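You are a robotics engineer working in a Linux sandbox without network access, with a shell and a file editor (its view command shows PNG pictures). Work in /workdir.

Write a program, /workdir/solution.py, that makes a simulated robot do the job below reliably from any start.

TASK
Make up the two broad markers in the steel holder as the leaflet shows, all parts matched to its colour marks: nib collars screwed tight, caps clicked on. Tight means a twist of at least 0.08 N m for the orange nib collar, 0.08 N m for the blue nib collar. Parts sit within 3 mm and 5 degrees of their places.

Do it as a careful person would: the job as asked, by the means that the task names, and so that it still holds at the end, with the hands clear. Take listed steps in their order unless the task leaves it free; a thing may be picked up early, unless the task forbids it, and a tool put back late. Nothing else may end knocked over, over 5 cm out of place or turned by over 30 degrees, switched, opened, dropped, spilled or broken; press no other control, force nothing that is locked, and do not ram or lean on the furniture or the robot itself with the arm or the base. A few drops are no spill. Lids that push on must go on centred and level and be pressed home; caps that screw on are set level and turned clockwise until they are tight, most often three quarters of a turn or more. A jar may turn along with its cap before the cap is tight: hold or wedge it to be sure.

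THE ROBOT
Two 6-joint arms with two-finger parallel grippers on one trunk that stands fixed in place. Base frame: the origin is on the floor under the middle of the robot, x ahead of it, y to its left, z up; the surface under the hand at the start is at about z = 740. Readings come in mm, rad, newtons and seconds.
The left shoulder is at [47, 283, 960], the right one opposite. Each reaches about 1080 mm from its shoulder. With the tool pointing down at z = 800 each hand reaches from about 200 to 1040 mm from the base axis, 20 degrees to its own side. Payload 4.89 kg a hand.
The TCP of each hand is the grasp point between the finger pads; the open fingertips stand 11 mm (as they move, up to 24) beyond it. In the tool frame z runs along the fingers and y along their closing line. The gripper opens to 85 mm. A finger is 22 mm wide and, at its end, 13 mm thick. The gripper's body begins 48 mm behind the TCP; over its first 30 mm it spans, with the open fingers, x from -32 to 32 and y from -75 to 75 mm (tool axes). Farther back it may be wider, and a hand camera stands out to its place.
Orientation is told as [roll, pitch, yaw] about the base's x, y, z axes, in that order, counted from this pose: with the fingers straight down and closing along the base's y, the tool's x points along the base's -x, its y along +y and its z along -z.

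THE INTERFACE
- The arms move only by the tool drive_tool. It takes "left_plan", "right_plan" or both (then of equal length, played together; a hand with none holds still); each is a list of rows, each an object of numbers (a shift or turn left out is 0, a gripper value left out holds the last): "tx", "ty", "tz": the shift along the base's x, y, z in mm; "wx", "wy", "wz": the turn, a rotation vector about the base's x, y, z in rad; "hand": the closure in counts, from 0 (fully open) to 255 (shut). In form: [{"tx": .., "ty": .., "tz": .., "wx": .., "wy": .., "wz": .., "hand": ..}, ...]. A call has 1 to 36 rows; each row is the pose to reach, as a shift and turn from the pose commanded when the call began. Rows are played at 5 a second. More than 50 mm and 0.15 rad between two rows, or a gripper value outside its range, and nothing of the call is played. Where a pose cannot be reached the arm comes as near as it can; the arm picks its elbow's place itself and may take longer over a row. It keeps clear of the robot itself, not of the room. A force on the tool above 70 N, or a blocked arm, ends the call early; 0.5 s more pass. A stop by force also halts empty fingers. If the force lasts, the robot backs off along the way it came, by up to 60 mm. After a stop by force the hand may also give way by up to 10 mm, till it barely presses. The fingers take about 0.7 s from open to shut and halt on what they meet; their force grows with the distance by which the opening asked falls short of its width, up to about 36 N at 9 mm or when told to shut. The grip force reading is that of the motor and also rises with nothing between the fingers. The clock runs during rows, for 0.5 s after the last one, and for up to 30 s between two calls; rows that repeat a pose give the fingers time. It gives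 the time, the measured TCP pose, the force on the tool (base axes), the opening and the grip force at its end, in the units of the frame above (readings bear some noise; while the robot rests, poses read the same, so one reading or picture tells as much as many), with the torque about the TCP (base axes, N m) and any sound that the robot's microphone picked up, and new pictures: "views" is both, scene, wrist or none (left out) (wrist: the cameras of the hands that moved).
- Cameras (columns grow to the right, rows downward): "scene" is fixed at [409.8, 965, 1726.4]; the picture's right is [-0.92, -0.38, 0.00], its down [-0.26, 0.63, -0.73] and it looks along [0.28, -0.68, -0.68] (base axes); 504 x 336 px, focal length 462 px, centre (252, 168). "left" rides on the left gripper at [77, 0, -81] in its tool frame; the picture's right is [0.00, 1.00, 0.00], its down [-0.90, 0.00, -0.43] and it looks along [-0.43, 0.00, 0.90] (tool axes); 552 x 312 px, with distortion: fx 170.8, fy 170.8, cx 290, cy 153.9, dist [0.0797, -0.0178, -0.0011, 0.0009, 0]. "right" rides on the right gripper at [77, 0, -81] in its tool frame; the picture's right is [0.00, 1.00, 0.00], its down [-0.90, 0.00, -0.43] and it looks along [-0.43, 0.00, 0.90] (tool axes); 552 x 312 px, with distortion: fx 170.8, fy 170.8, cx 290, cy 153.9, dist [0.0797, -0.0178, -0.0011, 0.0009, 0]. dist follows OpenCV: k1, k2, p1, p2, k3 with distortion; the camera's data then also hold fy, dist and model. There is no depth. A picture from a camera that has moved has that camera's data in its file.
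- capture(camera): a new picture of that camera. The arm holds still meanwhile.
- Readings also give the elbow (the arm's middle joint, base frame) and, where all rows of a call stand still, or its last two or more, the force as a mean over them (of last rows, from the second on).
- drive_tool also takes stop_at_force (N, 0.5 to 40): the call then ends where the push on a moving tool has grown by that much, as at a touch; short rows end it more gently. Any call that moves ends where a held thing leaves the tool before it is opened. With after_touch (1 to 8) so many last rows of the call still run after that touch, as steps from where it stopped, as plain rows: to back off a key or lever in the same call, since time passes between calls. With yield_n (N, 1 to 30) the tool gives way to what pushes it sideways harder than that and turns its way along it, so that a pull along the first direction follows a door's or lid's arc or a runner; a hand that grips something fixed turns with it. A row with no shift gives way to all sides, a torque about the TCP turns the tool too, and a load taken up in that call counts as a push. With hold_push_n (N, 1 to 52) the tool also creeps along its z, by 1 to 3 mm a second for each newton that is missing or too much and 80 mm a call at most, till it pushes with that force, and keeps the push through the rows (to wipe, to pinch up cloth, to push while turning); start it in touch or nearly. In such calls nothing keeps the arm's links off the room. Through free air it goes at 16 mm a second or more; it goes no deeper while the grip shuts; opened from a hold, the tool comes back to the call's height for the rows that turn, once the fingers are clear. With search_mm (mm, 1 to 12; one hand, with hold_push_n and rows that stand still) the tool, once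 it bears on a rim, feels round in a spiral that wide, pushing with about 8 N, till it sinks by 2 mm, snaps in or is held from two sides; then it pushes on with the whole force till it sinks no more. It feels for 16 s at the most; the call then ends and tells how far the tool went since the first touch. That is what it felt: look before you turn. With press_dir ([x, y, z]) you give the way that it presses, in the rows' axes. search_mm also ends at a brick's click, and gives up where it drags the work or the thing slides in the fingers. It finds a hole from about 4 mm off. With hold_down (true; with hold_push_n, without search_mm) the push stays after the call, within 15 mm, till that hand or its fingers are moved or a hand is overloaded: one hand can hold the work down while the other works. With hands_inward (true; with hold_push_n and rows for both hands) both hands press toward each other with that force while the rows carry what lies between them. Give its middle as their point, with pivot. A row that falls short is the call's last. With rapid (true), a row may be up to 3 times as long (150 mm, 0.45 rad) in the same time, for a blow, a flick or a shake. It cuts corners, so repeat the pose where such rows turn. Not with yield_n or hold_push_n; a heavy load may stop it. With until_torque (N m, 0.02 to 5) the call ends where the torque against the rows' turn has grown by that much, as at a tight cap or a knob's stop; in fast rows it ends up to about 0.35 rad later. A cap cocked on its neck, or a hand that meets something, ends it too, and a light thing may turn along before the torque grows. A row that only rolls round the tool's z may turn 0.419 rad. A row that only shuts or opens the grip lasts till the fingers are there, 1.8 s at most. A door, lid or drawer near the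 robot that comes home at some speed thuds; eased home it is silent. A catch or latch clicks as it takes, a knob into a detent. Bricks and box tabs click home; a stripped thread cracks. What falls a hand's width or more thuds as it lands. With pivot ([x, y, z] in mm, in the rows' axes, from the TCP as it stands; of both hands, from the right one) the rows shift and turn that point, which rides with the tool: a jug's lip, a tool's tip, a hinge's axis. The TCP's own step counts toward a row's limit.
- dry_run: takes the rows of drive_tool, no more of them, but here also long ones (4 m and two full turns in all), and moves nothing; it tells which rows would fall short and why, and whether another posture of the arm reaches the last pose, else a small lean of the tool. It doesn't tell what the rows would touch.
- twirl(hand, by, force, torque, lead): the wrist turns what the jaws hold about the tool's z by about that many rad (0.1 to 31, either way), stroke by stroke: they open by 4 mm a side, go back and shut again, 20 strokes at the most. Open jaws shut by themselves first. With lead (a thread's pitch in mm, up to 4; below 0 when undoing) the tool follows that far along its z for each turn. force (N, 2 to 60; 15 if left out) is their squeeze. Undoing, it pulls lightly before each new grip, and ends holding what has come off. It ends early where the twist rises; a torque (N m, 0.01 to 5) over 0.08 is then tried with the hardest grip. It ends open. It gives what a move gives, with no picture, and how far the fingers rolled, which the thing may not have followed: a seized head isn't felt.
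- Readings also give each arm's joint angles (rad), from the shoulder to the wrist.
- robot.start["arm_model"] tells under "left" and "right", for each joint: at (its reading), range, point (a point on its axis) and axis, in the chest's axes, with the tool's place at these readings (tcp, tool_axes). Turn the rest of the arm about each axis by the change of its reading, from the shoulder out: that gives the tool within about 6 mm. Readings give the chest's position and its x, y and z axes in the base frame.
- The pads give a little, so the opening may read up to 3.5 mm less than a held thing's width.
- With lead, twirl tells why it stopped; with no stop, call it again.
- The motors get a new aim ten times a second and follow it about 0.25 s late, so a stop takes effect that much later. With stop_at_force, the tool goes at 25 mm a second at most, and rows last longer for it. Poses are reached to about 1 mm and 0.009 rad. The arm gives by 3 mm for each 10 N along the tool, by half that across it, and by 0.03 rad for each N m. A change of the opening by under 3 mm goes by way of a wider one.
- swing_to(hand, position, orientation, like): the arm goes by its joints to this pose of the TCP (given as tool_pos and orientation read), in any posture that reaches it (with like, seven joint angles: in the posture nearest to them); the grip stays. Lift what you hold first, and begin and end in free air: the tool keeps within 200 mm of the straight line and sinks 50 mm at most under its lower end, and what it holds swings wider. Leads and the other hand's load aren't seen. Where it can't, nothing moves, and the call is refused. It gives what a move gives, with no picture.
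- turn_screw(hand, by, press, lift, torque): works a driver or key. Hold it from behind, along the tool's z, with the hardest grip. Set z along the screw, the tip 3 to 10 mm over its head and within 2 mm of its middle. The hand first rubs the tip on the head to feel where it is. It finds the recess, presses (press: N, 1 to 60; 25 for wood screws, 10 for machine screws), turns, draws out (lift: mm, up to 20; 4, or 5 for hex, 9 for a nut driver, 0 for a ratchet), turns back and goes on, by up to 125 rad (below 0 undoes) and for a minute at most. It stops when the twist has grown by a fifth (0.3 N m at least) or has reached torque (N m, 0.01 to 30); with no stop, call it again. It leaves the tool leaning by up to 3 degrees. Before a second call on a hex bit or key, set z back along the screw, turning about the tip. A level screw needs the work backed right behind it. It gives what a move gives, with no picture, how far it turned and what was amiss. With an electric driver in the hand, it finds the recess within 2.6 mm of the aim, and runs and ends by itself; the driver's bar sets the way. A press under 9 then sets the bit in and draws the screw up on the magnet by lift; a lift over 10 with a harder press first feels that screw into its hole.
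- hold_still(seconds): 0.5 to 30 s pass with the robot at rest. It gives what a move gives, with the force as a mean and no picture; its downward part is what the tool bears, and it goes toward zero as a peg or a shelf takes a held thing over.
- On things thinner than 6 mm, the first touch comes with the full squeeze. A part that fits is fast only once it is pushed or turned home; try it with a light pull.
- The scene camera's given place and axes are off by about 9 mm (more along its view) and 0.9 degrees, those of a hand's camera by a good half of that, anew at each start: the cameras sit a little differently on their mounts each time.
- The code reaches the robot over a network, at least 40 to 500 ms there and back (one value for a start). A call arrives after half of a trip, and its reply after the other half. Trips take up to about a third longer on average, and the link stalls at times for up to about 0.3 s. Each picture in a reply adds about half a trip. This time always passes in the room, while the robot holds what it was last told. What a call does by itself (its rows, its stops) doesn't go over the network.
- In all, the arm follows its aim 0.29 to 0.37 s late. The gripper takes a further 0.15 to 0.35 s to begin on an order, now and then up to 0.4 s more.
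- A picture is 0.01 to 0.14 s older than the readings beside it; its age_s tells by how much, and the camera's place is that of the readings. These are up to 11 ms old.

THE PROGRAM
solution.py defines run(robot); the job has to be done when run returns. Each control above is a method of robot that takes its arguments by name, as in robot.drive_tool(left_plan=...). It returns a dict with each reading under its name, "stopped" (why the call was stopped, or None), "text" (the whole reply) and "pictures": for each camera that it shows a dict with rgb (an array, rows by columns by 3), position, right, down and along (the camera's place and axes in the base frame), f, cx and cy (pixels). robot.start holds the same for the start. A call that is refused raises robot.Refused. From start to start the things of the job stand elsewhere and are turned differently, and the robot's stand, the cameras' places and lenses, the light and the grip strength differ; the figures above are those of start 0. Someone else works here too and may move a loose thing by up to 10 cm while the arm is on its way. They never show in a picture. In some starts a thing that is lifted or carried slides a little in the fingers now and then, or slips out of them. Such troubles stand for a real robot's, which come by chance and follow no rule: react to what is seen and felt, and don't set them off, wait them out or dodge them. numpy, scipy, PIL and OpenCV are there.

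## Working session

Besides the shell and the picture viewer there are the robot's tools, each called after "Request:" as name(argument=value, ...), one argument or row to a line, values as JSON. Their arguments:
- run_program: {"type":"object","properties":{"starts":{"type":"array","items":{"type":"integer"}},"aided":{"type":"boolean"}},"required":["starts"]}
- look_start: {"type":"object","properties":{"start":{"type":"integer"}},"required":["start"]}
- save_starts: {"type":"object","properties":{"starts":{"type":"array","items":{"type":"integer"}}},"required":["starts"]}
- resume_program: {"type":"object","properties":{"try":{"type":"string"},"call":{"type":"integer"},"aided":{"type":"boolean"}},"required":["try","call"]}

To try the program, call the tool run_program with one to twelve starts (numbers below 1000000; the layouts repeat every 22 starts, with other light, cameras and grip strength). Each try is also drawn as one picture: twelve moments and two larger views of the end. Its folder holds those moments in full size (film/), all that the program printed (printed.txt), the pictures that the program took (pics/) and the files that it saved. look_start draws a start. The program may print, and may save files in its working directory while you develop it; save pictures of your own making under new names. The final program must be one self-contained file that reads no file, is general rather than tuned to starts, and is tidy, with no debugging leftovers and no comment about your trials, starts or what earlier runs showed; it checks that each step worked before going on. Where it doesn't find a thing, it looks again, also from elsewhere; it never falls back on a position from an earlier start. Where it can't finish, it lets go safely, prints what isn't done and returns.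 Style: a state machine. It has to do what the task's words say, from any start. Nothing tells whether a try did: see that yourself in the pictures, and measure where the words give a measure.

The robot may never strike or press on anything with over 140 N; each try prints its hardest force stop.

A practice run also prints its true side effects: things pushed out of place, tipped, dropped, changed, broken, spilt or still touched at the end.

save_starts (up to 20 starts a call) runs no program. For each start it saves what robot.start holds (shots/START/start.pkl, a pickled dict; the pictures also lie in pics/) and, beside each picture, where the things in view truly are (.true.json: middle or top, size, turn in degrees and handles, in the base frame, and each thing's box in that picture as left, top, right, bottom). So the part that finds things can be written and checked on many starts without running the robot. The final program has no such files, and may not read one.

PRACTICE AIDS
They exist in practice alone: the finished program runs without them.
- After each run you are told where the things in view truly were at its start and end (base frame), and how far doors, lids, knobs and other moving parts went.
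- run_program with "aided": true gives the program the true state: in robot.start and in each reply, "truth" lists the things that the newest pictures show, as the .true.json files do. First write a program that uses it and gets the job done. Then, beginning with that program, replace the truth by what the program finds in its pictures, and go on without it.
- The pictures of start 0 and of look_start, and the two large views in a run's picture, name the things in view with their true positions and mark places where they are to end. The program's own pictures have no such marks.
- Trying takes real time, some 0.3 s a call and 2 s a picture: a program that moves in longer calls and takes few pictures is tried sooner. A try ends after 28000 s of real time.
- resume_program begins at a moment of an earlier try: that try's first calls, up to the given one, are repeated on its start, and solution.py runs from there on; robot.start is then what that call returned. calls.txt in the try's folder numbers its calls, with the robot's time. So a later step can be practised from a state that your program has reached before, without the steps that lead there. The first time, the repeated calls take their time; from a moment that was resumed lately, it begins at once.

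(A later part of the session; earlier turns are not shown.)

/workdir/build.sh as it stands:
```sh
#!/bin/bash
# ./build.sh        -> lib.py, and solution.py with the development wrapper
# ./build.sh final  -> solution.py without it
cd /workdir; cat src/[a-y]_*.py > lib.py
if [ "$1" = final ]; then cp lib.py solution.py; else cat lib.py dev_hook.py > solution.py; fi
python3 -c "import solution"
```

```bash
cd /workdir && sed -n 1,420p src/i_job.py
```

```text
# ---------------------------------------------------------------- the job

SWEEP = [(720, 230), (880, 200), (880, -200), (720, -230), (700, 0), (760, 460), (760, -460), (1000, 0)]
CALIBRATION_VIEWS = [(1.5, 0.8), (0, 0.7), (0, 1.3), (-1.4, 1.15), (-2.5, 1.15)]  # bearing and elevation
SEARCH_ORDER = ("cartridge", "barrel", "cap", "collar")
POKES = [(0, 0), *circle(1.5, 6), *circle(2.8, 12)[1::2]]
CLICK_FORCES = (16, 22, 28)
SEATED_WITHIN, PLAIN_END = 2.5, 0.12
PAD_MIDDLE = 12 * Z
# what may become of a held part: slides down, swings between the pads, and how much better that must fit
MISHAPS = [([0], [0], 0.0), (range(-3, 31, 3), [0], 0.04), (range(0, 31, 3), (-0.06, 0.06), 0.14),
           (range(0, 31, 3), np.arange(-6, 7) * 0.07, 0.3)]
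SLIDE_HANDICAP = 0.003  # for each mm
TROUBLE_BUDGET, FAILURE_BUDGET = 40, 12


class Job:
    """The state machine. Each state is a method that does one step, checks it and returns the next state."""

    def __init__(self, robot):
        self.robot, self.scene = robot, Scene()
        self.crew = Crew(robot, self.scene)
        self.planner = Planner(self.scene, self.crew.arms)
        self.part = self.leg = self.arm = None
        self.calibrated = False
        self.troubles = 0

    def run(self):
        state = self.survey
        while state:
            try:
                state = state()
            except Exception as trouble:  # whatever went wrong, no hand may be left holding a part
                print(f"{state.__name__}: {trouble}")
                self.troubles += 1
                state = self.after_trouble(state)
        undone = [str(part) for part in self.scene.parts if not part.done]
        print("not done: " + ", ".join(undone) if undone else "both markers are made up")

    def after_trouble(self, state):
        ending = {self.give_up: self.let_go, self.let_go: self.finish, self.finish: None}
        return ending.get(state, self.recover if self.troubles <= TROUBLE_BUDGET else self.give_up)

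    # ------------------------------------------------------------ finding things

    def survey(self):
        """Looks over the table until the holder is found."""
        views = []
        for x, y in SWEEP:
            views.append(self.crew.look_at(np.array([x, y, TABLE_GUESS]), np.pi, 1.25, 360))
            self.scene.holder = spot_holder(views) if len(views) >= 4 else None
            if self.scene.holder:
                return self.calibrate
        print("the holder is nowhere to be seen")
        return self.give_up

    def calibrate(self):
        """Views the holder from all round with each camera, to fix its place and the cameras' mounts."""
        holder = self.scene.holder
        for arm in sorted(self.crew.arms, key=lambda arm: arm.parked):
            for bearing, elevation in CALIBRATION_VIEWS:
                self.crew.look_at(holder.place[:3], np.pi + bearing * arm.sign, elevation, 225, [arm])
        views = self.scene.parts[0].views
        shares = fit_mounts(holder, views)[-2 * len(CALIBRATION_VIEWS):]
        if np.median(shares.reshape(2, -1), 1).min() < 0.45:
            self.scene.holder = None
            raise Trouble("the holder does not fit the pictures")
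        self.calibrated = True
        for side in (0, 1, -1):
            if side:
                views = views + [self.crew.look_at(carry(holder.pose, (380, 150 * side, 60)), np.pi, 0.5, 520)]
            if self.scene.find_leaflet(views):
                break
        return self.locate

    def locate(self):
        """Finds the parts whose places are unknown, from new viewpoints as long as one is missing."""
        for part in sorted(self.scene.missing(), key=lambda part: SEARCH_ORDER.index(part.kind)):
            if len(part.views) >= 2:
                self.scene.find_part(part, part.views)
        if not self.scene.missing():
            return self.choose
        part = self.scene.missing()[0]
        if part.searches == 3 and part in self.due():
            share, pose = self.scene.fit_in_seat(part, part.views)
            if share > 0.55:
                self.scene.set_in_seat(part, pose)
                return self.choose
        spots = [((x, y, TABLE_GUESS), np.pi, 1.3, 290) for x, y in SWEEP]
        if part.last_place is not None:
            spots[:0] = [((*part.last_place[:2], TABLE_GUESS), np.pi + bearing, 1.2, 290) for bearing in (0, 1.6, -1.6)]
        if part.searches >= len(spots):
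            print(f"the {part} is nowhere to be seen")
            return self.give_up
        part.searches += 1
        self.crew.look_at(*spots[part.searches - 1])
        return self.locate

    def examine(self):
        """Looks at a cap's ends until it is plain which of them is the open one."""
        cap, scene = self.part, self.scene
        ends = sorted([end for end in (cap.axis, -cap.axis) if end[2] > -0.5], key=lambda end: end[0])
        for swing, outward in itertools.product((0, 0.5, -0.5), ends):
            bearing, elevation = (np.pi, 1.3) if outward[2] > 0.7 else (np.arctan2(outward[1], outward[0]), 0.7)
            self.crew.look_at(cap.middle, bearing + swing, elevation, 175)
            if scene.missing():
                return self.locate
            scene.refine(cap, cap.views, scene.solids([cap]))
            if abs(scene.open_end(cap)) > PLAIN_END:
                break
        if scene.open_end(cap) < 0:
            cap.pose = cap.pose @ frame(turn(X * np.pi), Z * cap.shape.height)
        cap.ends_known = True
        return self.choose

    # ------------------------------------------------------------ moving a part

    def choose(self):
        """Picks the next part in the leaflet's order and plans how to take it."""
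        if self.scene.missing():
            return self.locate
        if not self.due():
            return self.finish
        for part in sorted(self.due(), key=lambda part: (not part.seated, part.failures)):
            self.part = part
            if part.failures > FAILURE_BUDGET:
                return self.give_up
            if part.seated:
                return self.inspect
            if part.kind == "cap" and not part.ends_known:
                return self.examine
            if self.adopt(self.planner.plan(part)):
                return self.approach
        return self.make_room

    def due(self):
        """The parts that are still to do in the leaflet's present step."""
        waiting = [part for part in self.scene.parts if not part.done]
        return [part for part in waiting if part.kind == waiting[0].kind]

    def adopt(self, leg):
        if leg:
            self.leg, self.arm = leg, leg.arm
        return bool(leg)

    def make_room(self):
        """Moves a loose neighbour out of the way of a part that can't be taken: one that frees it, else a close one."""
        self.part = blocked = min(self.due(), key=lambda part: part.failures)
        blocked.failures += 1
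        loose = [part for part in self.scene.parts if not part.seated and part is not blocked]
        distances = {part: np.linalg.norm(part.middle - blocked.middle) for part in loose}
        nearest = sorted(loose, key=distances.get)[:3]
        freeing = (part for part in nearest if self.planner.plan(blocked, ignoring=[part]))
        for part in itertools.chain(freeing, (part for part in nearest if distances[part] < 115)):
            if self.adopt(self.planner.plan(part, to_seat=False)):
                self.part = part
                return self.approach
        return self.nudge

    def nudge(self):
        """Pushes a part that no grip fits into the open, gently and with the shut fingertips."""
        part, scene = self.part, self.scene
        self.crew.look_at(part.middle, np.pi, 1.45, 190)
        if scene.missing():
            return self.locate
        scene.refine(part, part.views, scene.solids([part]))
        if self.adopt(self.planner.plan(part)):
            return self.approach
        stroke = self.planner.plan_nudge(part)
        if stroke is None:
            part.lose()
            raise Trouble(f"there is no way to get at the {part}")
        self.arm, pose, shift = stroke
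        self.crew.hover(self.arm, pose, 1.0)
        self.arm.settle(self.arm.aim)
        if not self.arm.feel(pose, 3):
            self.arm.feel(shifted(pose, shift), 6, speed=0.09)
        self.arm.relieve()
        part.pose = shifted(part.pose, shift / 2)
        part.lose()
        return self.locate

    def approach(self):
        """Brings the open hand over the part and aims the grip by two close pictures."""
        arm, part, leg, scene = self.arm, self.part, self.leg, self.scene
        planned, views = part.pose, []
        back = -leg.take[:3, 2] if arm.reaches(shifted(leg.take, 40 * Z - 70 * leg.take[:3, 2])) else Z
        for distance in (70, 0):
            self.crew.hover(arm, shifted(leg.take, distance * back), part.shape.opening)
            views.append(self.crew.look(arm))
            if scene.missing():
                return self.locate
            if scene.refine(part, views, scene.solids([part])) < 0.45:
                part.lose()
                raise Trouble(f"the {part} does not fit the close picture")
            leg.take = line_up(leg.take, leg.grip, part.pose, part.shape.square)
        if part.kind == "cap" and part.ends_known and scene.open_end(part) < -PLAIN_END:
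            part.ends_known = False
            raise Trouble(f"the {part} lies the other way round")
        for other in scene.parts:
            if other is not part and not other.seated and np.linalg.norm(other.middle - part.middle) < 130:
                scene.refine(other, other.views, scene.solids([other]))
        spheres = hand_spheres(part.shape.opening, part.shape.width)
        if apart(planned, part.pose)[0] > 10 or arm.clearance(leg.take[None], spheres, scene.solids([part]))[0] < 1.2:
            raise Trouble(f"the planned grip no longer suits the {part}")
        return self.grasp

    def grasp(self):
        """Lowers the fingers round the part and shuts them."""
        arm, part, take = self.arm, self.part, self.leg.take
        arm.settle(shifted(take, Z * (arm.aim[2, 3] - take[2, 3])), 1.5)
        if arm.feel(take, 5):
            part.lose()
            raise Trouble(f"the hand touched something on the way down to the {part}")
        arm.settle(take)
        if part.kind == "cartridge" and abs(part.axis[2]) < 0.03:  # so thin that the fingertips need all the depth
            arm.feel(shifted(take, -7 * Z), 3, speed=0.055)
        arm.set_fingers(0)
        if abs(arm.gap - part.shape.width) > 3.5:
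            gap = arm.gap
            arm.set_fingers(part.shape.opening)
            part.lose()
            raise Trouble(f"the fingers shut to {gap:.0f} mm instead of on the {part}")
        grip = inverse(arm.pose) @ part.pose
        arm.grip = line_up(np.eye(4), grip, between_pads(grip, part.shape), part.shape.square) @ grip
        arm.held, arm.snapped = part, False
        return self.transfer

    def see_grip(self, view, drops, swings):
        """Fits the held part to a picture, trying slides and swings; returns the share that fits, and the grip."""
        across, grip = view.tool[:3, 1], self.arm.grip
        guesses = [shifted(view.tool @ turned(grip, Y * swing, PAD_MIDDLE), -drop * Z)
                   for drop in drops for swing in swings]
        spread = (0.2, 1, 4, 0, 0.05 * any(swings), 0)
        share, pose = best_fit(self.part, guesses, [view], spread, solids=self.scene.fixtures(),
                               axes=np.c_[np.cross(across, Z), across, Z], grip_point=carry(view.tool, PAD_MIDDLE))
        return share, inverse(view.tool) @ pose

    def update_grip(self, view):
        """Checks how the part lies in the fingers; returns how far it has slid."""
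        old, corners, best = self.arm.grip, self.part.shape.corners, (-1.0, None, None)
        for drops, swings, handicap in MISHAPS:
            if best[0] + handicap < 0.85:
                share, grip = self.see_grip(view, drops, swings)
                unslid = shifted(old, Y * np.clip(grip[1, 3] - old[1, 3], -1.5, 1.5))
                slide = np.linalg.norm(carry(grip, corners) - carry(unslid, corners), axis=1).max()
                merit = share - handicap - SLIDE_HANDICAP * slide
                if merit > best[0]:
                    best = merit, slide, grip if slide > 2.0 else unslid
        _, slide, self.arm.grip = best
        self.part.pose = view.tool @ self.arm.grip
        return slide

    def destination(self):
        """The tool's pose for letting go, and how far above it the part may first touch."""
        part, rest = self.part, self.leg.rest
        if rest is None:
            goal = self.scene.release_pose(part)
            entry = part.shape.entry + self.scene.seat(part)[2, 3] - goal[2, 3]
        else:
            goal, entry = rest, max(self.scene.level(rest[:3, 3]) - rest[2, 3], 0)
        return line_up(self.leg.leave, self.arm.grip, goal, part.shape.square), entry

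    def transfer(self):
        """Carries the part near its destination, where one picture shows both the grip and the seat."""
        arm, part, scene = self.arm, self.part, self.scene
        target, entry = self.destination()
        above = shifted(target, Z * (entry + 25))
        self.crew.hover(arm, self.crew.vantage(arm, above) if self.leg.rest is None else above)
        view = self.crew.look(arm)
        if self.update_grip(view) > 4:
            print(f"the {part} has slid in the fingers")
            usable = part in self.due() and abs(arm.gap - part.shape.width) < 3.5
            if not self.adopt(usable and self.planner.plan(part) or self.planner.plan(part, to_seat=False)):
                raise Trouble(f"the {part} can't be put down as it is held")
        if self.leg.rest is None:
            found = scene.track_holder(view)
            if part.kind != "barrel":
                found |= scene.track_barrel(part.colour, [view])
            if not found and (part.failures > 1 or scene.holder.shown(view) > 0.3):
                return self.seek_holder
        return self.lower

    def seek_holder(self):
        """Looks for the holder from above and from either side."""
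        for bearing in (0, 0.9, -0.9):
            view = self.crew.look_at(self.scene.holder.place[:3], np.pi + bearing, 1.1, 280, [self.arm])
            if self.scene.track_holder(view, reach=40):
                return self.lower
        raise Trouble("the holder is not seen where it was")

    def lower(self):
        """Lowers the part by feel. Where it lands on a rim, it feels round for the opening.

        A cartridge would swing in the fingers if rubbed on the rim, so it is set down again a little aside.
        A collar that has caught the thread carries the barrel, so it is pressed down before it counts as stuck."""
        arm, part, to_seat = self.arm, self.part, self.leg.rest is None
        target, entry = self.destination()
        floor, play = (self.scene.seat(part), part.shape.play) if to_seat else (self.leg.rest, 5.0)
        slender = part.kind == "cartridge"
        bottom, above = target[2, 3] - (0 if slender and to_seat else 4), shifted(target, Z * (entry + 4))
        self.crew.travel(arm, shifted(target, Z * (entry + 25)))
        if arm.feel(above, 4):
            if entry == 0:
                arm.relieve()
                part.pose = arm.pose @ arm.grip
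                arm.set_fingers(part.shape.opening)
                part.lose()
            elif slender:
                arm.grip = inverse(arm.pose) @ shifted(arm.pose @ arm.grip, Z * (target[2, 3] + entry - arm.pose[2, 3]))
            raise Trouble(f"the {part} touched something too soon")
        for attempt, aside in enumerate([(0, 0)] if entry == 0 else POKES if slender else [(0, 0)] * 2):
            if slender or attempt == 0:
                if attempt:
                    arm.move([shifted(arm.aim, Z * (above[2, 3] - arm.aim[2, 3]))], speed=0.2)
                arm.settle(shifted(above, (*aside, 0)), 0.45, arm.grip[:3, 3])
            else:
                arm.push(10, search_mm=4)
            if arm.aim[2, 3] > bottom:
                arm.feel(shifted(arm.aim, Z * (bottom - arm.aim[2, 3])), 4, speed=0.055)
            if attempt and part.kind == "collar":
                arm.push(8)
            arm.relieve()
            part.pose = arm.pose @ arm.grip
            height = part.pose[2, 3] - floor[2, 3]
            if height < play or arm.snapped:
                return self.click if to_seat and part.kind == "cap" else self.release
        raise Trouble(f"the {part} stopped {height:.0f} mm too high")

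    def click(self):
        """Pushes the cap home, harder and harder, until it is heard to snap."""
        for force in CLICK_FORCES:
            if not self.arm.snapped:
                self.arm.push(force)
        return self.release

    def release(self):
        arm, part = self.arm, self.part
        arm.set_fingers(part.shape.opening)
        part.views, part.seated = [], self.leg.rest is None
        if not part.seated:
            part.pose = self.scene.rested(part)
        part.fastened = part.kind in ("barrel", "cartridge") or part.kind == "cap" and arm.snapped
        return self.inspect if part.seated else self.choose

    # ------------------------------------------------------------ making fast

    def inspect(self):
        """Measures how the part stands in its seat and decides whether it needs more work."""
        part, scene = self.part, self.scene
        middle = carry(scene.seat(part), Z * (part.shape.height - 25))
        outward, views = np.sign(middle[1] - scene.holder.place[1]), []
        for bearings in ((0, 0.9), (0.45, 1.6)):
            views += [self.crew.look_at(middle, np.pi - bearing * outward, 0.75, 185) for bearing in bearings]
            share, pose = scene.fit_in_seat(part, views)
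            if share > 0.55:
                break
        if share < 0.42:
            part.lose()
            raise Trouble(f"the {part} is not in its seat")
        scene.set_in_seat(part, pose)
        part.done = part.fastened and scene.over_seat(part) < SEATED_WITHIN
        if part.done:
            return self.choose
        part.failures += 1
        if part.failures > FAILURE_BUDGET:
            return self.give_up
        return self.screw if part.kind == "collar" else self.press

    def over_part(self, height, opening):
        """Brings a hand, pointing straight down, over the seated part; returns the pose at a height over its foot."""
        pose = tool_pose((*self.scene.seat(self.part)[:2, 3], self.part.pose[2, 3] + height))
        able = [arm for arm in self.crew.arms if arm.reaches(shifted(pose, Z * 70))]
        if not able:
            raise Trouble(f"no arm reaches the {self.part} from above")
        self.arm = min(able, key=lambda arm: arm.parked)
        self.crew.hover(self.arm, pose, opening)
        self.arm.settle(self.arm.aim)
        return pose

    def screw(self):
        """Turns the collar clockwise until the twist shows it to be tight. One that jammed above its seat is undone."""
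        part = self.part
        pose = self.over_part(30, part.shape.opening)
        if self.arm.feel(pose, 5):
            raise Trouble(f"the hand touched something on the way down to the {part}")
        self.arm.settle(pose)
        turns = np.clip(self.scene.over_seat(part) / THREAD_PITCH + 0.75, 0.75, 4)
        part.fastened = self.arm.twirl(-1 if part.fastened else turns)
        self.arm.set_fingers(part.shape.opening)
        return self.inspect

    def press(self):
        """Presses the part home with the shut fingertips."""
        part = self.part
        pose = self.over_part(part.shape.height + fingertip(0), 1.0)
        self.arm.snapped = False
        self.arm.feel(shifted(pose, -4 * Z), 4)
        self.arm.push(CLICK_FORCES[-1] if part.kind == "cap" else 8)
        part.fastened = True
        return self.inspect

    # ------------------------------------------------------------ trouble and ending

    def recover(self):
        """Takes stock after a step that failed."""
        if not self.calibrated:
            return self.survey
        arm, part = self.arm, self.part
        if arm is None:
            return self.locate
        part.failures += 1
        if arm.held and arm.gap < 5:
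            part.pose = arm.pose @ arm.grip
            arm.set_fingers(part.shape.opening)
            over_seat = self.leg.rest is None and np.linalg.norm((part.pose - self.scene.seat(part))[:2, 3]) < 10
            if over_seat:
                return self.release
```

```bash
cd /workdir && sed -n 420,460p src/i_job.py && cat dev_hook.py && cat final_truth.py && cat lg.sh
```

```text
                return self.release
            part.lose()
        arm.relieve()
        if not arm.held:
            return self.choose
        if part.failures > FAILURE_BUDGET:
            return self.give_up
        if part.failures % 2 == 0:
            part.ends_known = False
            self.adopt(self.planner.plan(part, to_seat=False))
        return self.transfer

    def give_up(self):
        """Takes what a hand still holds to a free spot."""
        arm = self.arm
        if arm and arm.held and self.adopt(self.planner.plan(arm.held, to_seat=False)):
            self.crew.travel(arm, shifted(self.leg.leave, Z * 45))
        return self.let_go

    def let_go(self):
        """Sets it down on whatever is under it."""
        arm = self.arm
        if arm and arm.held:
            opening, arm.held = arm.held.shape.opening, None
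            if arm.gap > 5:
                arm.feel(shifted(arm.aim, Z * (TABLE_GUESS - arm.aim[2, 3])), 4)
            arm.set_fingers(opening)
        return self.finish

    def finish(self):
        for arm in sorted(self.crew.arms, key=lambda arm: arm is not self.arm):
            self.crew.park(arm)
        return None


def run(robot):
    Job(robot).run()


# ================================================================ development wrapper
import pickle, time, traceback, builtins
np.set_printoptions(precision=1, suppress=True, linewidth=200)
_NAMES = {'barrel': 'marker barrel', 'cartridge': 'ink cartridge', 'collar': 'nib collar', 'cap': 'broad marker cap'}
_LOG = []
def log(*a):
    _LOG.append(' '.join(map(str, a)))
def print(*a):
    log('>>>', *a); builtins.print(*a)
class _Spy:
    def __init__(s, robot):
        s.robot, s.Refused, s.start, s.rec, s.truth, s.clock, s.n, s.pics = robot, robot.Refused, robot.start, [], {}, 0, 0, 0
        s.note(robot.start)
    def note(s, r):
        s.clock = r.get('clock', s.clock)
        for t in r.get('truth') or []:
            s.truth[t['name']] = dict(t, call=s.n)
        c = dict(r)
        s.pics += len(r.get('pictures') or {})
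        c['pictures'] = {k: dict(p, rgb=None) for k, p in (r.get('pictures') or {}).items()}
        s.rec.append(c)
    def __getattr__(s, name):
        def call(**kw):
            try:
                r = getattr(s.robot, name)(**kw)
            except s.Refused as e:
                s.rec.append(str(e)); log('   REFUSED', e); raise
            s.n += 1
            s.note(r); s.rec[-1]['kw'] = kw
            side = kw.get('hand') or ('left' if 'left_plan' in kw else 'right')
            extra = [l for l in r['text'].split('\n') if not any(k in l for k in ('_tool_pos', '_orientation', '_force', '_moment', '_gap', '_joint', '_elbow', 'chest', 'clock', 'joints allow', 'mean force', 'picture', '.png', 'camera'))]
            opts = {k[:6]: v for k, v in kw.items() if 'plan' not in k and k not in ('press_dir', 'hand')}
            log('    #%d' % s.n, name[:5], side[0], len(kw.get(side + '_plan', [])), opts or '', np.array(r[side + '_tool_pos']), 'f', np.array(r[side + '_force']), 'gap', r[side + '_finger_gap'], ' | '.join(extra).replace('the force on the tool changed by as much as was asked', 'touch').replace('tool went since the first touch', 'went').split('; the commanded pose')[0][:200], ('pic %d' % s.pics) if r.get('pictures') else '')
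            return r
        return call
def _desc(leg):
    f = lambda T: 'lean %.0f az %.0f yaw %.0f z %.0f' % (np.degrees(np.linalg.norm(lean_and_yaw(T)[0])), np.degrees(np.arctan2(T[1, 2], T[0, 2])) if T[2, 2] > -.999 else 0, np.degrees(lean_and_yaw(T)[1]), T[2, 3])
    return '%s cost %.1f take[%s] leave[%s] %s' % (leg.arm.side, leg.cost, f(leg.take), f(leg.leave), 'SEAT' if leg.rest is None else 'rest %s ax %s' % (leg.rest[:3, 3].round(), leg.rest[:3, 2].round(1)))
def _watch(cls, name, fmt):
    old = getattr(cls, name) if cls else globals()[name]
    def new(*a, **k):
        r = old(*a, **k)
        t = fmt(r, *a, **k)
        if t: log('      .' + name, t)
        return r
    setattr(cls, name, new) if cls else globals().__setitem__(name, new)
_watch(None, 'fit_mounts', lambda r, h, v: '%s place %s' % ((r * 100).round().astype(int), h.place * (1, 1, 1, 57.3)))
_watch(Scene, 'presence', lambda r, s, p, v: r < 0.7 and '%s %.2f' % (p, r))
_watch(Scene, 'track_holder', lambda r, s, *v, **k: '%s %s' % (r, s.holder.place * (1, 1, 1, 57.3)))
_watch(Scene, 'open_end', lambda r, s, p: '%.2f' % r)
_watch(Scene, 'fit_in_seat', lambda r, s, p, v: '%.2f over %.1f at %s' % (r[0], r[1][2, 3] - s.seat(p)[2, 3], r[1][:3, 3]))
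_watch(None, 'best_fit', lambda r, p, poses, *a, **k: len(poses) > 1 and 'n=%d share %.2f' % (len(poses), r[0]))
_watch(Job, 'see_grip', lambda r, j, v, g, *a: '%.2f middle %s pitch %.1f' % (r[0], carry(r[1], j.part.shape.middle), np.degrees(np.arctan2(r[1][0, 2], -r[1][2, 2]))))
_watch(Job, 'adopt', lambda r, j, leg: _desc(leg) if leg else 'none')
_watch(Scene, 'refine', lambda r, s, p, *a: p in s.parts and '%s %.2f %s' % (p, r, p.middle))
_watch(Scene, 'find_part', lambda r, s, p, v: '%s views %d %s' % (p, len(v), None if p.pose is None else (p.middle, p.axis)))
_watch(Job, 'update_grip', lambda r, j, v: '%.1f grip %s' % (r, carry(j.arm.grip, j.part.shape.middle)))
_watch(Scene, 'track_barrel', lambda r, s, c, v: '%s %s' % (r, s.part(c, 'barrel').pose[:3, 3]))
_watch(Planner, 'plan_nudge', lambda r, s, p: 'none' if r is None else '%s tool %s z %s shift %s' % (r[0].side, r[1][:3, 3], r[1][:3, 2].round(2).tolist(), r[2]))
def _wrap(name):
    old = getattr(Job, name)
    def state(job):
        spy = job.robot
        log('[%.0fs cpu %.0f]' % (spy.clock, time.process_time()), name.upper(), job.part or '')
        try:
            return old(job)
        finally:
            for p in job.scene.parts if name in ('locate',) else [job.part] if job.part and name != 'choose' else []:
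                t = spy.truth.get(p.colour + ' ' + _NAMES[p.kind])
                if t and p.pose is not None:
                    log('      =', p, 'belief-truth', p.middle - t['centre'], 'tilt %.0f/%s' % (np.degrees(angle_between(p.axis, Z)), t['tilt']), 'age', spy.n - t['call'])
            if job.arm and name != 'choose': log('      = aim-pose', job.arm.aim[:3, 3] - job.arm.pose[:3, 3])
    state.__name__ = name
    setattr(Job, name, state)
for _n in 'survey calibrate locate examine choose make_room nudge approach grasp transfer seek_holder let_go lower click release inspect screw press recover give_up finish'.split():
    if hasattr(Job, _n): _wrap(_n)
def run(robot):
    spy = _Spy(robot)
    try:
        Job(spy).run()
    except Exception:
        print(traceback.format_exc()[-900:])
    finally:
        builtins.print('clock %.0f calls %d pics %d cpu %.0f' % (spy.clock, spy.n, spy.pics, time.process_time()))
        open('log.txt', 'w').write('\n'.join(_LOG) + '\n')
        if type(robot).__name__ != 'Replay': pickle.dump(spy.rec, open('rec.pkl', 'wb'))
import pickle,glob,sys,numpy as np
for d in sorted(glob.glob(f'/workdir/runs/{sys.argv[1]}*')):
    rec=pickle.load(open(d+'/rec.pkl','rb'));T={}
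    for r in rec:
        if not isinstance(r,str):
            for t in r.get('truth') or []: T[t['name']]=t
    h=np.array(T['steel marker holder']['centre'])
    print(d[-7:],' '.join('%s%s%s'%(n[0]+n.split()[-1][:3],(np.array(t['centre'])-h*(1,1,0)).round().astype(int),'t%d'%t['tilt'] if t['tilt']>1 else '') for n,t in sorted(T.items()) if n.split()[0] in('orange','blue')))
#!/bin/bash
# lg.sh RUN FROM_PATTERN N : condensed log
awk -v pat="$2" -v N="${3:-100}" '$0~pat{p=1} p{print}' /workdir/runs/$1*/log.txt | grep -v "aim-pose\|presence\|age [1-9]\|CHOOSE\|views'" | grep -v "^    #[0-9]* drive . [0-9]*  \[.*gap [0-9.]*  $" | sed -e 's/^ *//' -e 's/stopped in row//; s/ hand)//; s/belief-truth/b-t/' | cut -c1-190 | head -${3:-100}
```

```bash
cd /workdir && ./build.sh final && cmp lib.py solution.py && echo same && grep -n -i -E "truth|inject|debug|open\(|pickle|start [0-9]|trial" solution.py | head; cp solution.py tmp/sol_026.py; md5sum solution.py
```

```text
same
654:        trial = Part(part.colour, part.kind, pose)
655:        share, count = fit_part(trial, views, spread, **options)
656:        fits.append((share * count / (count + 8), trial.pose))
883:                trial = Part(part.colour, part.kind, pose)
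884:                share = self.refine(trial, views, solids) if agreement > 0.1 else 0.0
885:                if share > best_share and min(solid.distance(trial.middle) for solid in solids) > -7:
886:                    best, best_share = trial.pose, share
727e97ba22f0b0fb479ddcc3ff6bbe88  solution.py
```

Request:
run_program(
  starts=[100,101,102,103,104,105,106,107,108,109,110,111],
  aided=false,
)

```text
start 100: the program ran to its end; ended at 770 s after 235 calls; force stops 0; side effects: none; picture: runs/026_start100/film.png
truly, at the start (base frame, mm): orange marker barrel middle [766.0, 217.0, 793.0], turned 11.0 degrees; orange ink cartridge middle [841.0, 43.0, 798.0], turned -90.0 degrees; blue marker barrel middle [771.0, 282.0, 793.0], turned 17.0 degrees; blue ink cartridge middle [841.0, 107.0, 798.0], turned -90.0 degrees; orange nib collar middle [718.0, 394.0, 767.0], turned 23.0 degrees; orange broad marker cap middle [667.0, 52.0, 766.0], turned 87.0 degrees; blue nib collar middle [789.0, 37.0, 775.0], turned -178.0 degrees; blue broad marker cap middle [801.0, 115.0, 766.0], turned -87.0 degrees; steel marker holder middle [726.0, 75.0, 766.0], turned -90.0 degrees; marker project board middle [766.0, 75.0, 757.0], turned -90.0 degrees
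truly, at the end (base frame, mm): orange marker barrel middle [726.0, 115.0, 801.0], turned 89.0 degrees; blue marker barrel middle [726.0, 35.0, 801.0], turned -92.0 degrees; orange nib collar middle [726.0, 115.0, 863.0], turned 14.0 degrees; orange broad marker cap middle [726.0, 115.0, 879.0], turned 98.0 degrees; blue nib collar middle [726.0, 35.0, 863.0], turned 179.0 degrees; blue broad marker cap middle [726.0, 35.0, 879.0], turned 78.0 degrees
the orange cap is no longer where it was
the orange cap is no longer where it was
both markers are made up

start 101: the program ran to its end; ended at 772 s after 280 calls; force stops 0; side effects: none; picture: runs/026_start101/film.png
truly, at the start (base frame, mm): orange marker barrel middle [879.0, -283.0, 756.0], turned 179.0 degrees; orange ink cartridge middle [891.0, -7.0, 798.0], turned -90.0 degrees; blue marker barrel middle [715.0, 205.0, 793.0], turned -64.0 degrees; blue ink cartridge middle [891.0, 57.0, 798.0], turned -90.0 degrees; orange nib collar middle [917.0, 116.0, 775.0], turned -102.0 degrees; orange broad marker cap middle [973.0, -15.0, 758.0], turned 42.0 degrees; blue nib collar middle [866.0, -86.0, 775.0], turned -78.0 degrees; blue broad marker cap middle [915.0, 278.0, 755.0], turned 3.0 degrees; steel marker holder middle [776.0, 25.0, 766.0], turned -90.0 degrees; marker project board middle [816.0, 25.0, 757.0], turned -90.0 degrees
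truly, at the end (base frame, mm): orange marker barrel middle [776.0, 65.0, 801.0], turned -92.0 degrees; blue marker barrel middle [776.0, -15.0, 801.0], turned 178.0 degrees; orange nib collar middle [776.0, 65.0, 863.0], turned -93.0 degrees; orange broad marker cap middle [776.0, 65.0, 879.0], turned 42.0 degrees; blue nib collar middle [776.0, -15.0, 863.0], turned -92.0 degrees; blue broad marker cap middle [776.0, -15.0, 879.0], turned -41.0 degrees
the orange collar is no longer where it was
both markers are made up

start 102: the program ran to its end; ended at 758 s after 267 calls; force stops 0; side effects: none; picture: runs/026_start102/film.png
truly, at the start (base frame, mm): orange marker barrel middle [610.0, -100.0, 785.0], turned -126.0 degrees; orange ink cartridge middle [841.0, -57.0, 798.0], turned -90.0 degrees; blue marker barrel middle [830.0, 82.0, 793.0], turned 76.0 degrees; blue ink cartridge middle [841.0, 7.0, 798.0], turned -90.0 degrees; orange nib collar middle [660.0, 182.0, 775.0], turned -92.0 degrees; orange broad marker cap middle [761.0, -178.0, 766.0], turned -74.0 degrees; blue nib collar middle [932.0, 48.0, 767.0], turned 77.0 degrees; blue broad marker cap middle [772.0, 114.0, 766.0], turned 113.0 degrees; steel marker holder middle [726.0, -25.0, 766.0], turned -90.0 degrees; marker project board middle [766.0, -25.0, 757.0], turned -90.0 degrees
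truly, at the end (base frame, mm): orange marker barrel middle [726.0, 14.0, 801.0], turned -92.0 degrees; blue marker barrel middle [725.0, -66.0, 801.0], turned -1.0 degrees; orange nib collar middle [726.0, 14.0, 863.0], turned -90.0 degrees; orange broad marker cap middle [726.0, 14.0, 879.0], turned -86.0 degrees; blue nib collar middle [725.0, -66.0, 863.0], turned 92.0 degrees; blue broad marker cap middle [725.0, -66.0, 879.0], turned 130.0 degrees
the orange cap is no longer where it was
both markers are made up

start 103: the program ran to its end; ended at 649 s after 227 calls; force stops 0; side effects: none; picture: runs/026_start103/film.png
truly, at the start (base frame, mm): orange marker barrel middle [798.0, 38.0, 793.0], turned -109.0 degrees; orange ink cartridge middle [841.0, 43.0, 798.0], turned -90.0 degrees; blue marker barrel middle [675.0, 248.0, 793.0], turned -108.0 degrees; blue ink cartridge middle [841.0, 107.0, 798.0], turned -90.0 degrees; orange nib collar middle [609.0, 122.0, 767.0], turned 103.0 degrees; orange broad marker cap middle [795.0, -37.0, 766.0], turned -80.0 degrees; blue nib collar middle [724.0, -60.0, 775.0], turned -28.0 degrees; blue broad marker cap middle [725.0, 366.0, 758.0], turned 70.0 degrees; steel marker holder middle [726.0, 75.0, 766.0], turned -90.0 degrees
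truly, at the end (base frame, mm): orange marker barrel middle [727.0, 114.0, 801.0], turned -91.0 degrees; blue marker barrel middle [725.0, 35.0, 801.0], turned 179.0 degrees; orange nib collar middle [727.0, 114.0, 863.0], turned 116.0 degrees; orange broad marker cap middle [727.0, 114.0, 879.0], turned -77.0 degrees; blue nib collar middle [725.0, 35.0, 863.0], turned 3.0 degrees; blue broad marker cap middle [725.0, 35.0, 879.0], turned 60.0 degrees
both markers are made up

start 104: the program ran to its end; ended at 861 s after 293 calls; force stops 0; side effects: none; picture: runs/026_start104/film.png
truly, at the start (base frame, mm): orange marker barrel middle [655.0, -197.0, 793.0], turned -2.0 degrees; orange ink cartridge middle [841.0, -7.0, 798.0], turned -90.0 degrees; blue marker barrel middle [942.0, 49.0, 756.0], turned 128.0 degrees; blue ink cartridge middle [841.0, 57.0, 798.0], turned -90.0 degrees; orange nib collar middle [723.0, 237.0, 775.0], turned 5.0 degrees; orange broad marker cap middle [653.0, 174.0, 766.0], turned 121.0 degrees; blue nib collar middle [612.0, 111.0, 767.0], turned 7.0 degrees; blue broad marker cap middle [852.0, 114.0, 766.0], turned 149.0 degrees; steel marker holder middle [726.0, 25.0, 766.0], turned -90.0 degrees; marker project board middle [766.0, 25.0, 757.0], turned -90.0 degrees
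truly, at the end (base frame, mm): orange marker barrel middle [726.0, 64.0, 801.0], turned -2.0 degrees; blue marker barrel middle [725.0, -15.0, 801.0], turned -1.0 degrees; orange nib collar middle [726.0, 64.0, 863.0], turned 1.0 degrees; orange broad marker cap middle [726.0, 64.0, 879.0], turned 68.0 degrees; blue nib collar middle [725.0, -15.0, 863.0], turned 15.0 degrees; blue broad marker cap middle [725.0, -15.0, 879.0], turned -133.0 degrees
the orange cap is no longer where it was
both markers are made up

start 105: the program ran to its end; ended at 6031 s after 2086 calls; force stops 0; side effects: none; picture: runs/026_start105/film.png
truly, at the start (base frame, mm): orange marker barrel middle [973.0, 239.0, 785.0], turned 22.0 degrees; orange ink cartridge middle [891.0, 93.0, 798.0], turned -90.0 degrees; blue marker barrel middle [708.0, 211.0, 793.0], turned -13.0 degrees; blue ink cartridge middle [891.0, 157.0, 798.0], turned -90.0 degrees; orange nib collar middle [939.0, 301.0, 775.0], turned 105.0 degrees; orange broad marker cap middle [690.0, 144.0, 766.0], turned 29.0 degrees; blue nib collar middle [660.0, -17.0, 767.0], turned 93.0 degrees; blue broad marker cap middle [822.0, -80.0, 766.0], turned 116.0 degrees; steel marker holder middle [776.0, 125.0, 766.0], turned -90.0 degrees
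truly, at the end (base frame, mm): orange marker barrel middle [775.0, 164.0, 801.0], turned -1.0 degrees; blue marker barrel middle [774.0, 84.0, 801.0], turned -91.0 degrees; orange nib collar middle [775.0, 164.0, 863.0], turned 104.0 degrees; orange broad marker cap middle [775.0, 164.0, 879.0], turned 150.0 degrees; blue nib collar middle [774.0, 84.0, 863.0], turned 96.0 degrees; blue broad marker cap middle [774.0, 84.0, 879.0], turned 145.0 degrees
nger where it was
the blue cap is no longer where it was
the blue cap is no longer where it was
the blue cap is no longer where it was
the blue cap is no longer where it was
the blue cap is no longer where it was
the blue cap is no longer where it was
the blue cap is no longer where it was
the blue cap is no longer where it was
the blue cap is no longer where it was
the blue cap is no longer where it was
the blue cap is no longer where it was
the blue cap is no longer where it was
the blue cap is no longer where it was
the blue cap is no longer where it was
the blue cap is no longer where it was
the blue cap is no longer where it was
the blue cap is no longer where it was
the blue cap is no longer where it was
the blue cap is no longer where it was
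the blue cap is no longer where it was
the blue cap is no longer where it was
the blue cap is no longer where it was
the blue cap is no longer where it was
the blue cap is no longer where it was
the blue cap is no longer where it was
the blue cap is no longer where it was
the blue cap is no longer where it was
the blue cap is no longer where it was
the blue cap is no longer where it was
the blue cap is no longer where it was
the blue cap is no longer where it was
the blue cap is no longer where it was
the blue cap is no longer where it was
the blue cap is no longer where it was
the blue cap is no longer where it was
the blue cap is no longer where it was
the blue cap is no longer where it was
the blue cap is no longer where it was
the blue cap is no longer where it was
the blue cap is no longer where it was
the blue cap is no longer where it was
the blue cap is no longer where it was
the blue cap is no longer where it was
the blue cap is no longer where it was
the blue cap is no longer where it was
the blue cap is no longer where it was
the blue cap is no longer where it was
the blue cap is no longer where it was
the blue cap is no longer where it was
the blue cap is no longer where it was
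the blue cap is no longer where it was
the blue cap is no longer where it was
the blue cap is no longer where it was
the blue cap is no longer where it was
the blue cap is no longer where it was
the blue cap is no longer where it was
the blue cap is no longer where it was
the blue cap is no longer where it was
the blue cap is no longer where it was
the blue cap is no longer where it was
the blue cap is no longer where it was
the blue cap is no longer where it was
the blue cap is no longer where it was
both markers are made up

start 106: the program ran to its end; ended at 758 s after 236 calls; force stops 0; side effects: none; picture: runs/026_start106/film.png
truly, at the start (base frame, mm): orange marker barrel middle [892.0, 101.0, 793.0], turned -54.0 degrees; orange ink cartridge middle [841.0, 43.0, 798.0], turned -90.0 degrees; blue marker barrel middle [752.0, 197.0, 793.0], turned -107.0 degrees; blue ink cartridge middle [841.0, 107.0, 798.0], turned -90.0 degrees; orange nib collar middle [652.0, -21.0, 775.0], turned -1.0 degrees; orange broad marker cap middle [850.0, -15.0, 766.0], turned 178.0 degrees; blue nib collar middle [747.0, -151.0, 775.0], turned 95.0 degrees; blue broad marker cap middle [676.0, 304.0, 766.0], turned 64.0 degrees; steel marker holder middle [726.0, 75.0, 766.0], turned -90.0 degrees; marker project board middle [766.0, 75.0, 757.0], turned -90.0 degrees
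truly, at the end (base frame, mm): orange marker barrel middle [727.0, 115.0, 801.0], turned -92.0 degrees; blue marker barrel middle [725.0, 35.0, 801.0], turned 88.0 degrees; orange nib collar middle [727.0, 115.0, 863.0], turned 19.0 degrees; orange broad marker cap middle [727.0, 115.0, 879.0], turned 97.0 degrees; blue nib collar middle [725.0, 35.0, 863.0], turned 84.0 degrees; blue broad marker cap middle [725.0, 35.0, 879.0], turned 56.0 degrees
both markers are made up

start 107: the program ran to its end; ended at 801 s after 265 calls; force stops 0; side effects: none; picture: runs/026_start107/film.png
truly, at the start (base frame, mm): orange marker barrel middle [833.0, -293.0, 793.0], turned 42.0 degrees; orange ink cartridge middle [841.0, -107.0, 798.0], turned -90.0 degrees; blue marker barrel middle [659.0, -153.0, 793.0], turned 167.0 degrees; blue ink cartridge middle [841.0, -43.0, 798.0], turned -90.0 degrees; orange nib collar middle [832.0, 150.0, 775.0], turned -32.0 degrees; orange broad marker cap middle [620.0, 6.0, 758.0], turned 14.0 degrees; blue nib collar middle [881.0, -59.0, 775.0], turned -62.0 degrees; blue broad marker cap middle [614.0, -65.0, 755.0], turned -93.0 degrees; steel marker holder middle [726.0, -75.0, 766.0], turned -90.0 degrees; marker project board middle [766.0, -75.0, 757.0], turned -90.0 degrees
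truly, at the end (base frame, mm): orange marker barrel middle [726.0, -36.0, 801.0], turned -1.0 degrees; blue marker barrel middle [725.0, -115.0, 801.0], turned 88.0 degrees; blue ink cartridge middle [726.0, -116.0, 808.0], turned -78.0 degrees; orange nib collar middle [726.0, -36.0, 863.0], turned -17.0 degrees; orange broad marker cap middle [726.0, -36.0, 879.0], turned 9.0 degrees; blue nib collar middle [725.0, -115.0, 863.0], turned -63.0 degrees; blue broad marker cap middle [725.0, -115.0, 879.0], turned -166.0 degrees
the orange cap is no longer where it was
the orange collar has slid in the fingers
transfer: the orange collar can't be put down as it is held
transfer: the blue cap left the fingers
both markers are made up

start 108: the program ran to its end; ended at 802 s after 263 calls; force stops 0; side effects: none; picture: runs/026_start108/film.png
truly, at the start (base frame, mm): orange marker barrel middle [917.0, -104.0, 785.0], turned 90.0 degrees; orange ink cartridge middle [841.0, 43.0, 798.0], turned -90.0 degrees; blue marker barrel middle [647.0, 233.0, 793.0], turned -73.0 degrees; blue ink cartridge middle [841.0, 107.0, 798.0], turned -90.0 degrees; orange nib collar middle [700.0, 203.0, 775.0], turned 34.0 degrees; orange broad marker cap middle [673.0, -82.0, 766.0], turned 25.0 degrees; blue nib collar middle [615.0, -79.0, 767.0], turned 153.0 degrees; blue broad marker cap middle [824.0, -36.0, 766.0], turned -75.0 degrees; steel marker holder middle [726.0, 75.0, 766.0], turned -90.0 degrees; marker project board middle [766.0, 75.0, 757.0], turned -90.0 degrees
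truly, at the end (base frame, mm): orange marker barrel middle [726.0, 114.0, 801.0], turned 90.0 degrees; blue marker barrel middle [726.0, 34.0, 801.0], turned -2.0 degrees; orange nib collar middle [726.0, 114.0, 863.0], turned 60.0 degrees; orange broad marker cap middle [726.0, 114.0, 879.0], turned 47.0 degrees; blue nib collar middle [726.0, 34.0, 863.0], turned 150.0 degrees; blue broad marker cap middle [726.0, 34.0, 879.0], turned 44.0 degrees
the blue cap is no longer where it was
both markers are made up

start 109: the program ran to its end; ended at 816 s after 284 calls; force stops 0; side effects: none; picture: runs/026_start109/film.png
truly, at the start (base frame, mm): orange marker barrel middle [717.0, -183.0, 793.0], turned -166.0 degrees; orange ink cartridge middle [841.0, -57.0, 798.0], turned -90.0 degrees; blue marker barrel middle [923.0, 55.0, 785.0], turned 19.0 degrees; blue ink cartridge middle [841.0, 7.0, 798.0], turned -90.0 degrees; orange nib collar middle [695.0, 186.0, 775.0], turned -115.0 degrees; orange broad marker cap middle [922.0, -79.0, 758.0], turned 25.0 degrees; blue nib collar middle [646.0, -84.0, 775.0], turned 176.0 degrees; blue broad marker cap middle [809.0, 180.0, 766.0], turned 53.0 degrees; steel marker holder middle [726.0, -25.0, 766.0], turned -90.0 degrees; marker project board middle [766.0, -25.0, 757.0], turned -90.0 degrees
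truly, at the end (base frame, mm): orange marker barrel middle [724.0, 15.0, 801.0], turned 180.0 degrees; blue marker barrel middle [723.0, -66.0, 801.0], turned -91.0 degrees; orange nib collar middle [724.0, 15.0, 863.0], turned -176.0 degrees; orange broad marker cap middle [724.0, 15.0, 879.0], turned 15.0 degrees; blue nib collar middle [723.0, -66.0, 863.0], turned -149.0 degrees; blue broad marker cap middle [723.0, -66.0, 879.0], turned 92.0 degrees
the orange collar is no longer where it was
transfer: the blue cap left the fingers
both markers are made up

start 110: the program ran to its end; ended at 772 s after 270 calls; force stops 0; side effects: none; picture: runs/026_start110/film.png
truly, at the start (base frame, mm): orange marker barrel middle [719.0, -227.0, 756.0], turned 170.0 degrees; orange ink cartridge middle [841.0, 43.0, 798.0], turned -90.0 degrees; blue marker barrel middle [781.0, -117.0, 793.0], turned -15.0 degrees; blue ink cartridge middle [841.0, 107.0, 798.0], turned -90.0 degrees; orange nib collar middle [664.0, 360.0, 767.0], turned 64.0 degrees; orange broad marker cap middle [795.0, 115.0, 766.0], turned 117.0 degrees; blue nib collar middle [918.0, -33.0, 767.0], turned -174.0 degrees; blue broad marker cap middle [612.0, 207.0, 758.0], turned 75.0 degrees; steel marker holder middle [726.0, 75.0, 766.0], turned -90.0 degrees; marker project board middle [766.0, 75.0, 757.0], turned -90.0 degrees
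truly, at the end (base frame, mm): orange marker barrel middle [726.0, 115.0, 801.0], turned -91.0 degrees; blue marker barrel middle [726.0, 34.0, 801.0], turned 88.0 degrees; orange nib collar middle [726.0, 115.0, 863.0], turned 59.0 degrees; orange broad marker cap middle [726.0, 115.0, 879.0], turned -80.0 degrees; blue nib collar middle [726.0, 34.0, 863.0], turned -178.0 degrees; blue broad marker cap middle [726.0, 34.0, 879.0], turned 81.0 degrees
the blue collar is no longer where it was
both markers are made up

start 111: the program ran to its end; ended at 772 s after 221 calls; force stops 0; side effects: none; picture: runs/026_start111/film.png
truly, at the start (base frame, mm): orange marker barrel middle [652.0, -44.0, 793.0], turned 0.0 degrees; orange ink cartridge middle [841.0, 93.0, 798.0], turned -90.0 degrees; blue marker barrel middle [887.0, 337.0, 793.0], turned 94.0 degrees; blue ink cartridge middle [841.0, 157.0, 798.0], turned -90.0 degrees; orange nib collar middle [871.0, 281.0, 775.0], turned 173.0 degrees; orange broad marker cap middle [732.0, -173.0, 758.0], turned 99.0 degrees; blue nib collar middle [935.0, 45.0, 767.0], turned -144.0 degrees; blue broad marker cap middle [925.0, 135.0, 758.0], turned 153.0 degrees
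truly, at the end (base frame, mm): orange marker barrel middle [727.0, 165.0, 801.0], turned -2.0 degrees; blue marker barrel middle [726.0, 85.0, 801.0], turned 89.0 degrees; orange nib collar middle [727.0, 165.0, 863.0], turned 177.0 degrees; orange broad marker cap middle [727.0, 165.0, 879.0], turned 127.0 degrees; blue nib collar middle [726.0, 85.0, 863.0], turned -132.0 degrees; blue broad marker cap middle [726.0, 85.0, 879.0], turned 166.0 degrees
both markers are made up
```

```bash
cd /workdir && ls runs/026_start105 | head -20 && sort runs/026_start105/printed.txt | uniq -c && ls runs/026_start105/pics | wc -l && sed -n 170,230p runs/026_start105/calls.txt | cut -c1-200
```

```text
calls.txt
film
film.png
pics
printed.txt
solution.py
      1 both markers are made up
    141 the blue cap is no longer where it was
972
170 488.3 s drive_tool
171 489.3 s drive_tool
172 492.3 s drive_tool
173 493.7 s drive_tool
174 496.2 s drive_tool
175 498.6 s drive_tool
176 499.6 s drive_tool
177 503.0 s drive_tool
178 504.0 s drive_tool
179 508.0 s drive_tool
180 511.4 s drive_tool
181 574.1 s twirl
182 575.2 s drive_tool
183 577.7 s drive_tool
184 580.3 s drive_tool
185 581.3 s drive_tool
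186 584.7 s drive_tool
187 585.7 s drive_tool
188 591.0 s drive_tool
189 592.8 s drive_tool
190 593.8 s drive_tool
191 600.8 s drive_tool
192 601.7 s drive_tool
193 603.7 s drive_tool
194 607.9 s drive_tool
195 610.7 s drive_tool
196 611.7 s drive_tool
197 613.6 s drive_tool
198 618.3 s drive_tool
199 622.7 s drive_tool
200 623.7 s drive_tool
201 628.1 s drive_tool
202 632.6 s drive_tool
203 637.0 s drive_tool
204 639.0 s drive_tool
205 640.0 s drive_tool
206 642.0 s drive_tool
207 646.3 s drive_tool
208 649.1 s drive_tool
209 650.1 s drive_tool
210 651.9 s drive_tool
211 656.5 s drive_tool
212 660.9 s drive_tool
213 661.9 s drive_tool
214 666.9 s drive_tool
215 671.3 s drive_tool
216 675.7 s drive_tool
217 677.7 s drive_tool
218 678.8 s drive_tool
219 681.0 s drive_tool
220 685.2 s drive_tool
221 688.1 s drive_tool
222 689.1 s drive_tool
223 691.5 s drive_tool
224 696.3 s drive_tool
225 700.9 s drive_tool
226 701.9 s drive_tool
227 707.5 s drive_tool
228 711.9 s drive_tool
229 716.4 s drive_tool
230 718.4 s drive_tool
```

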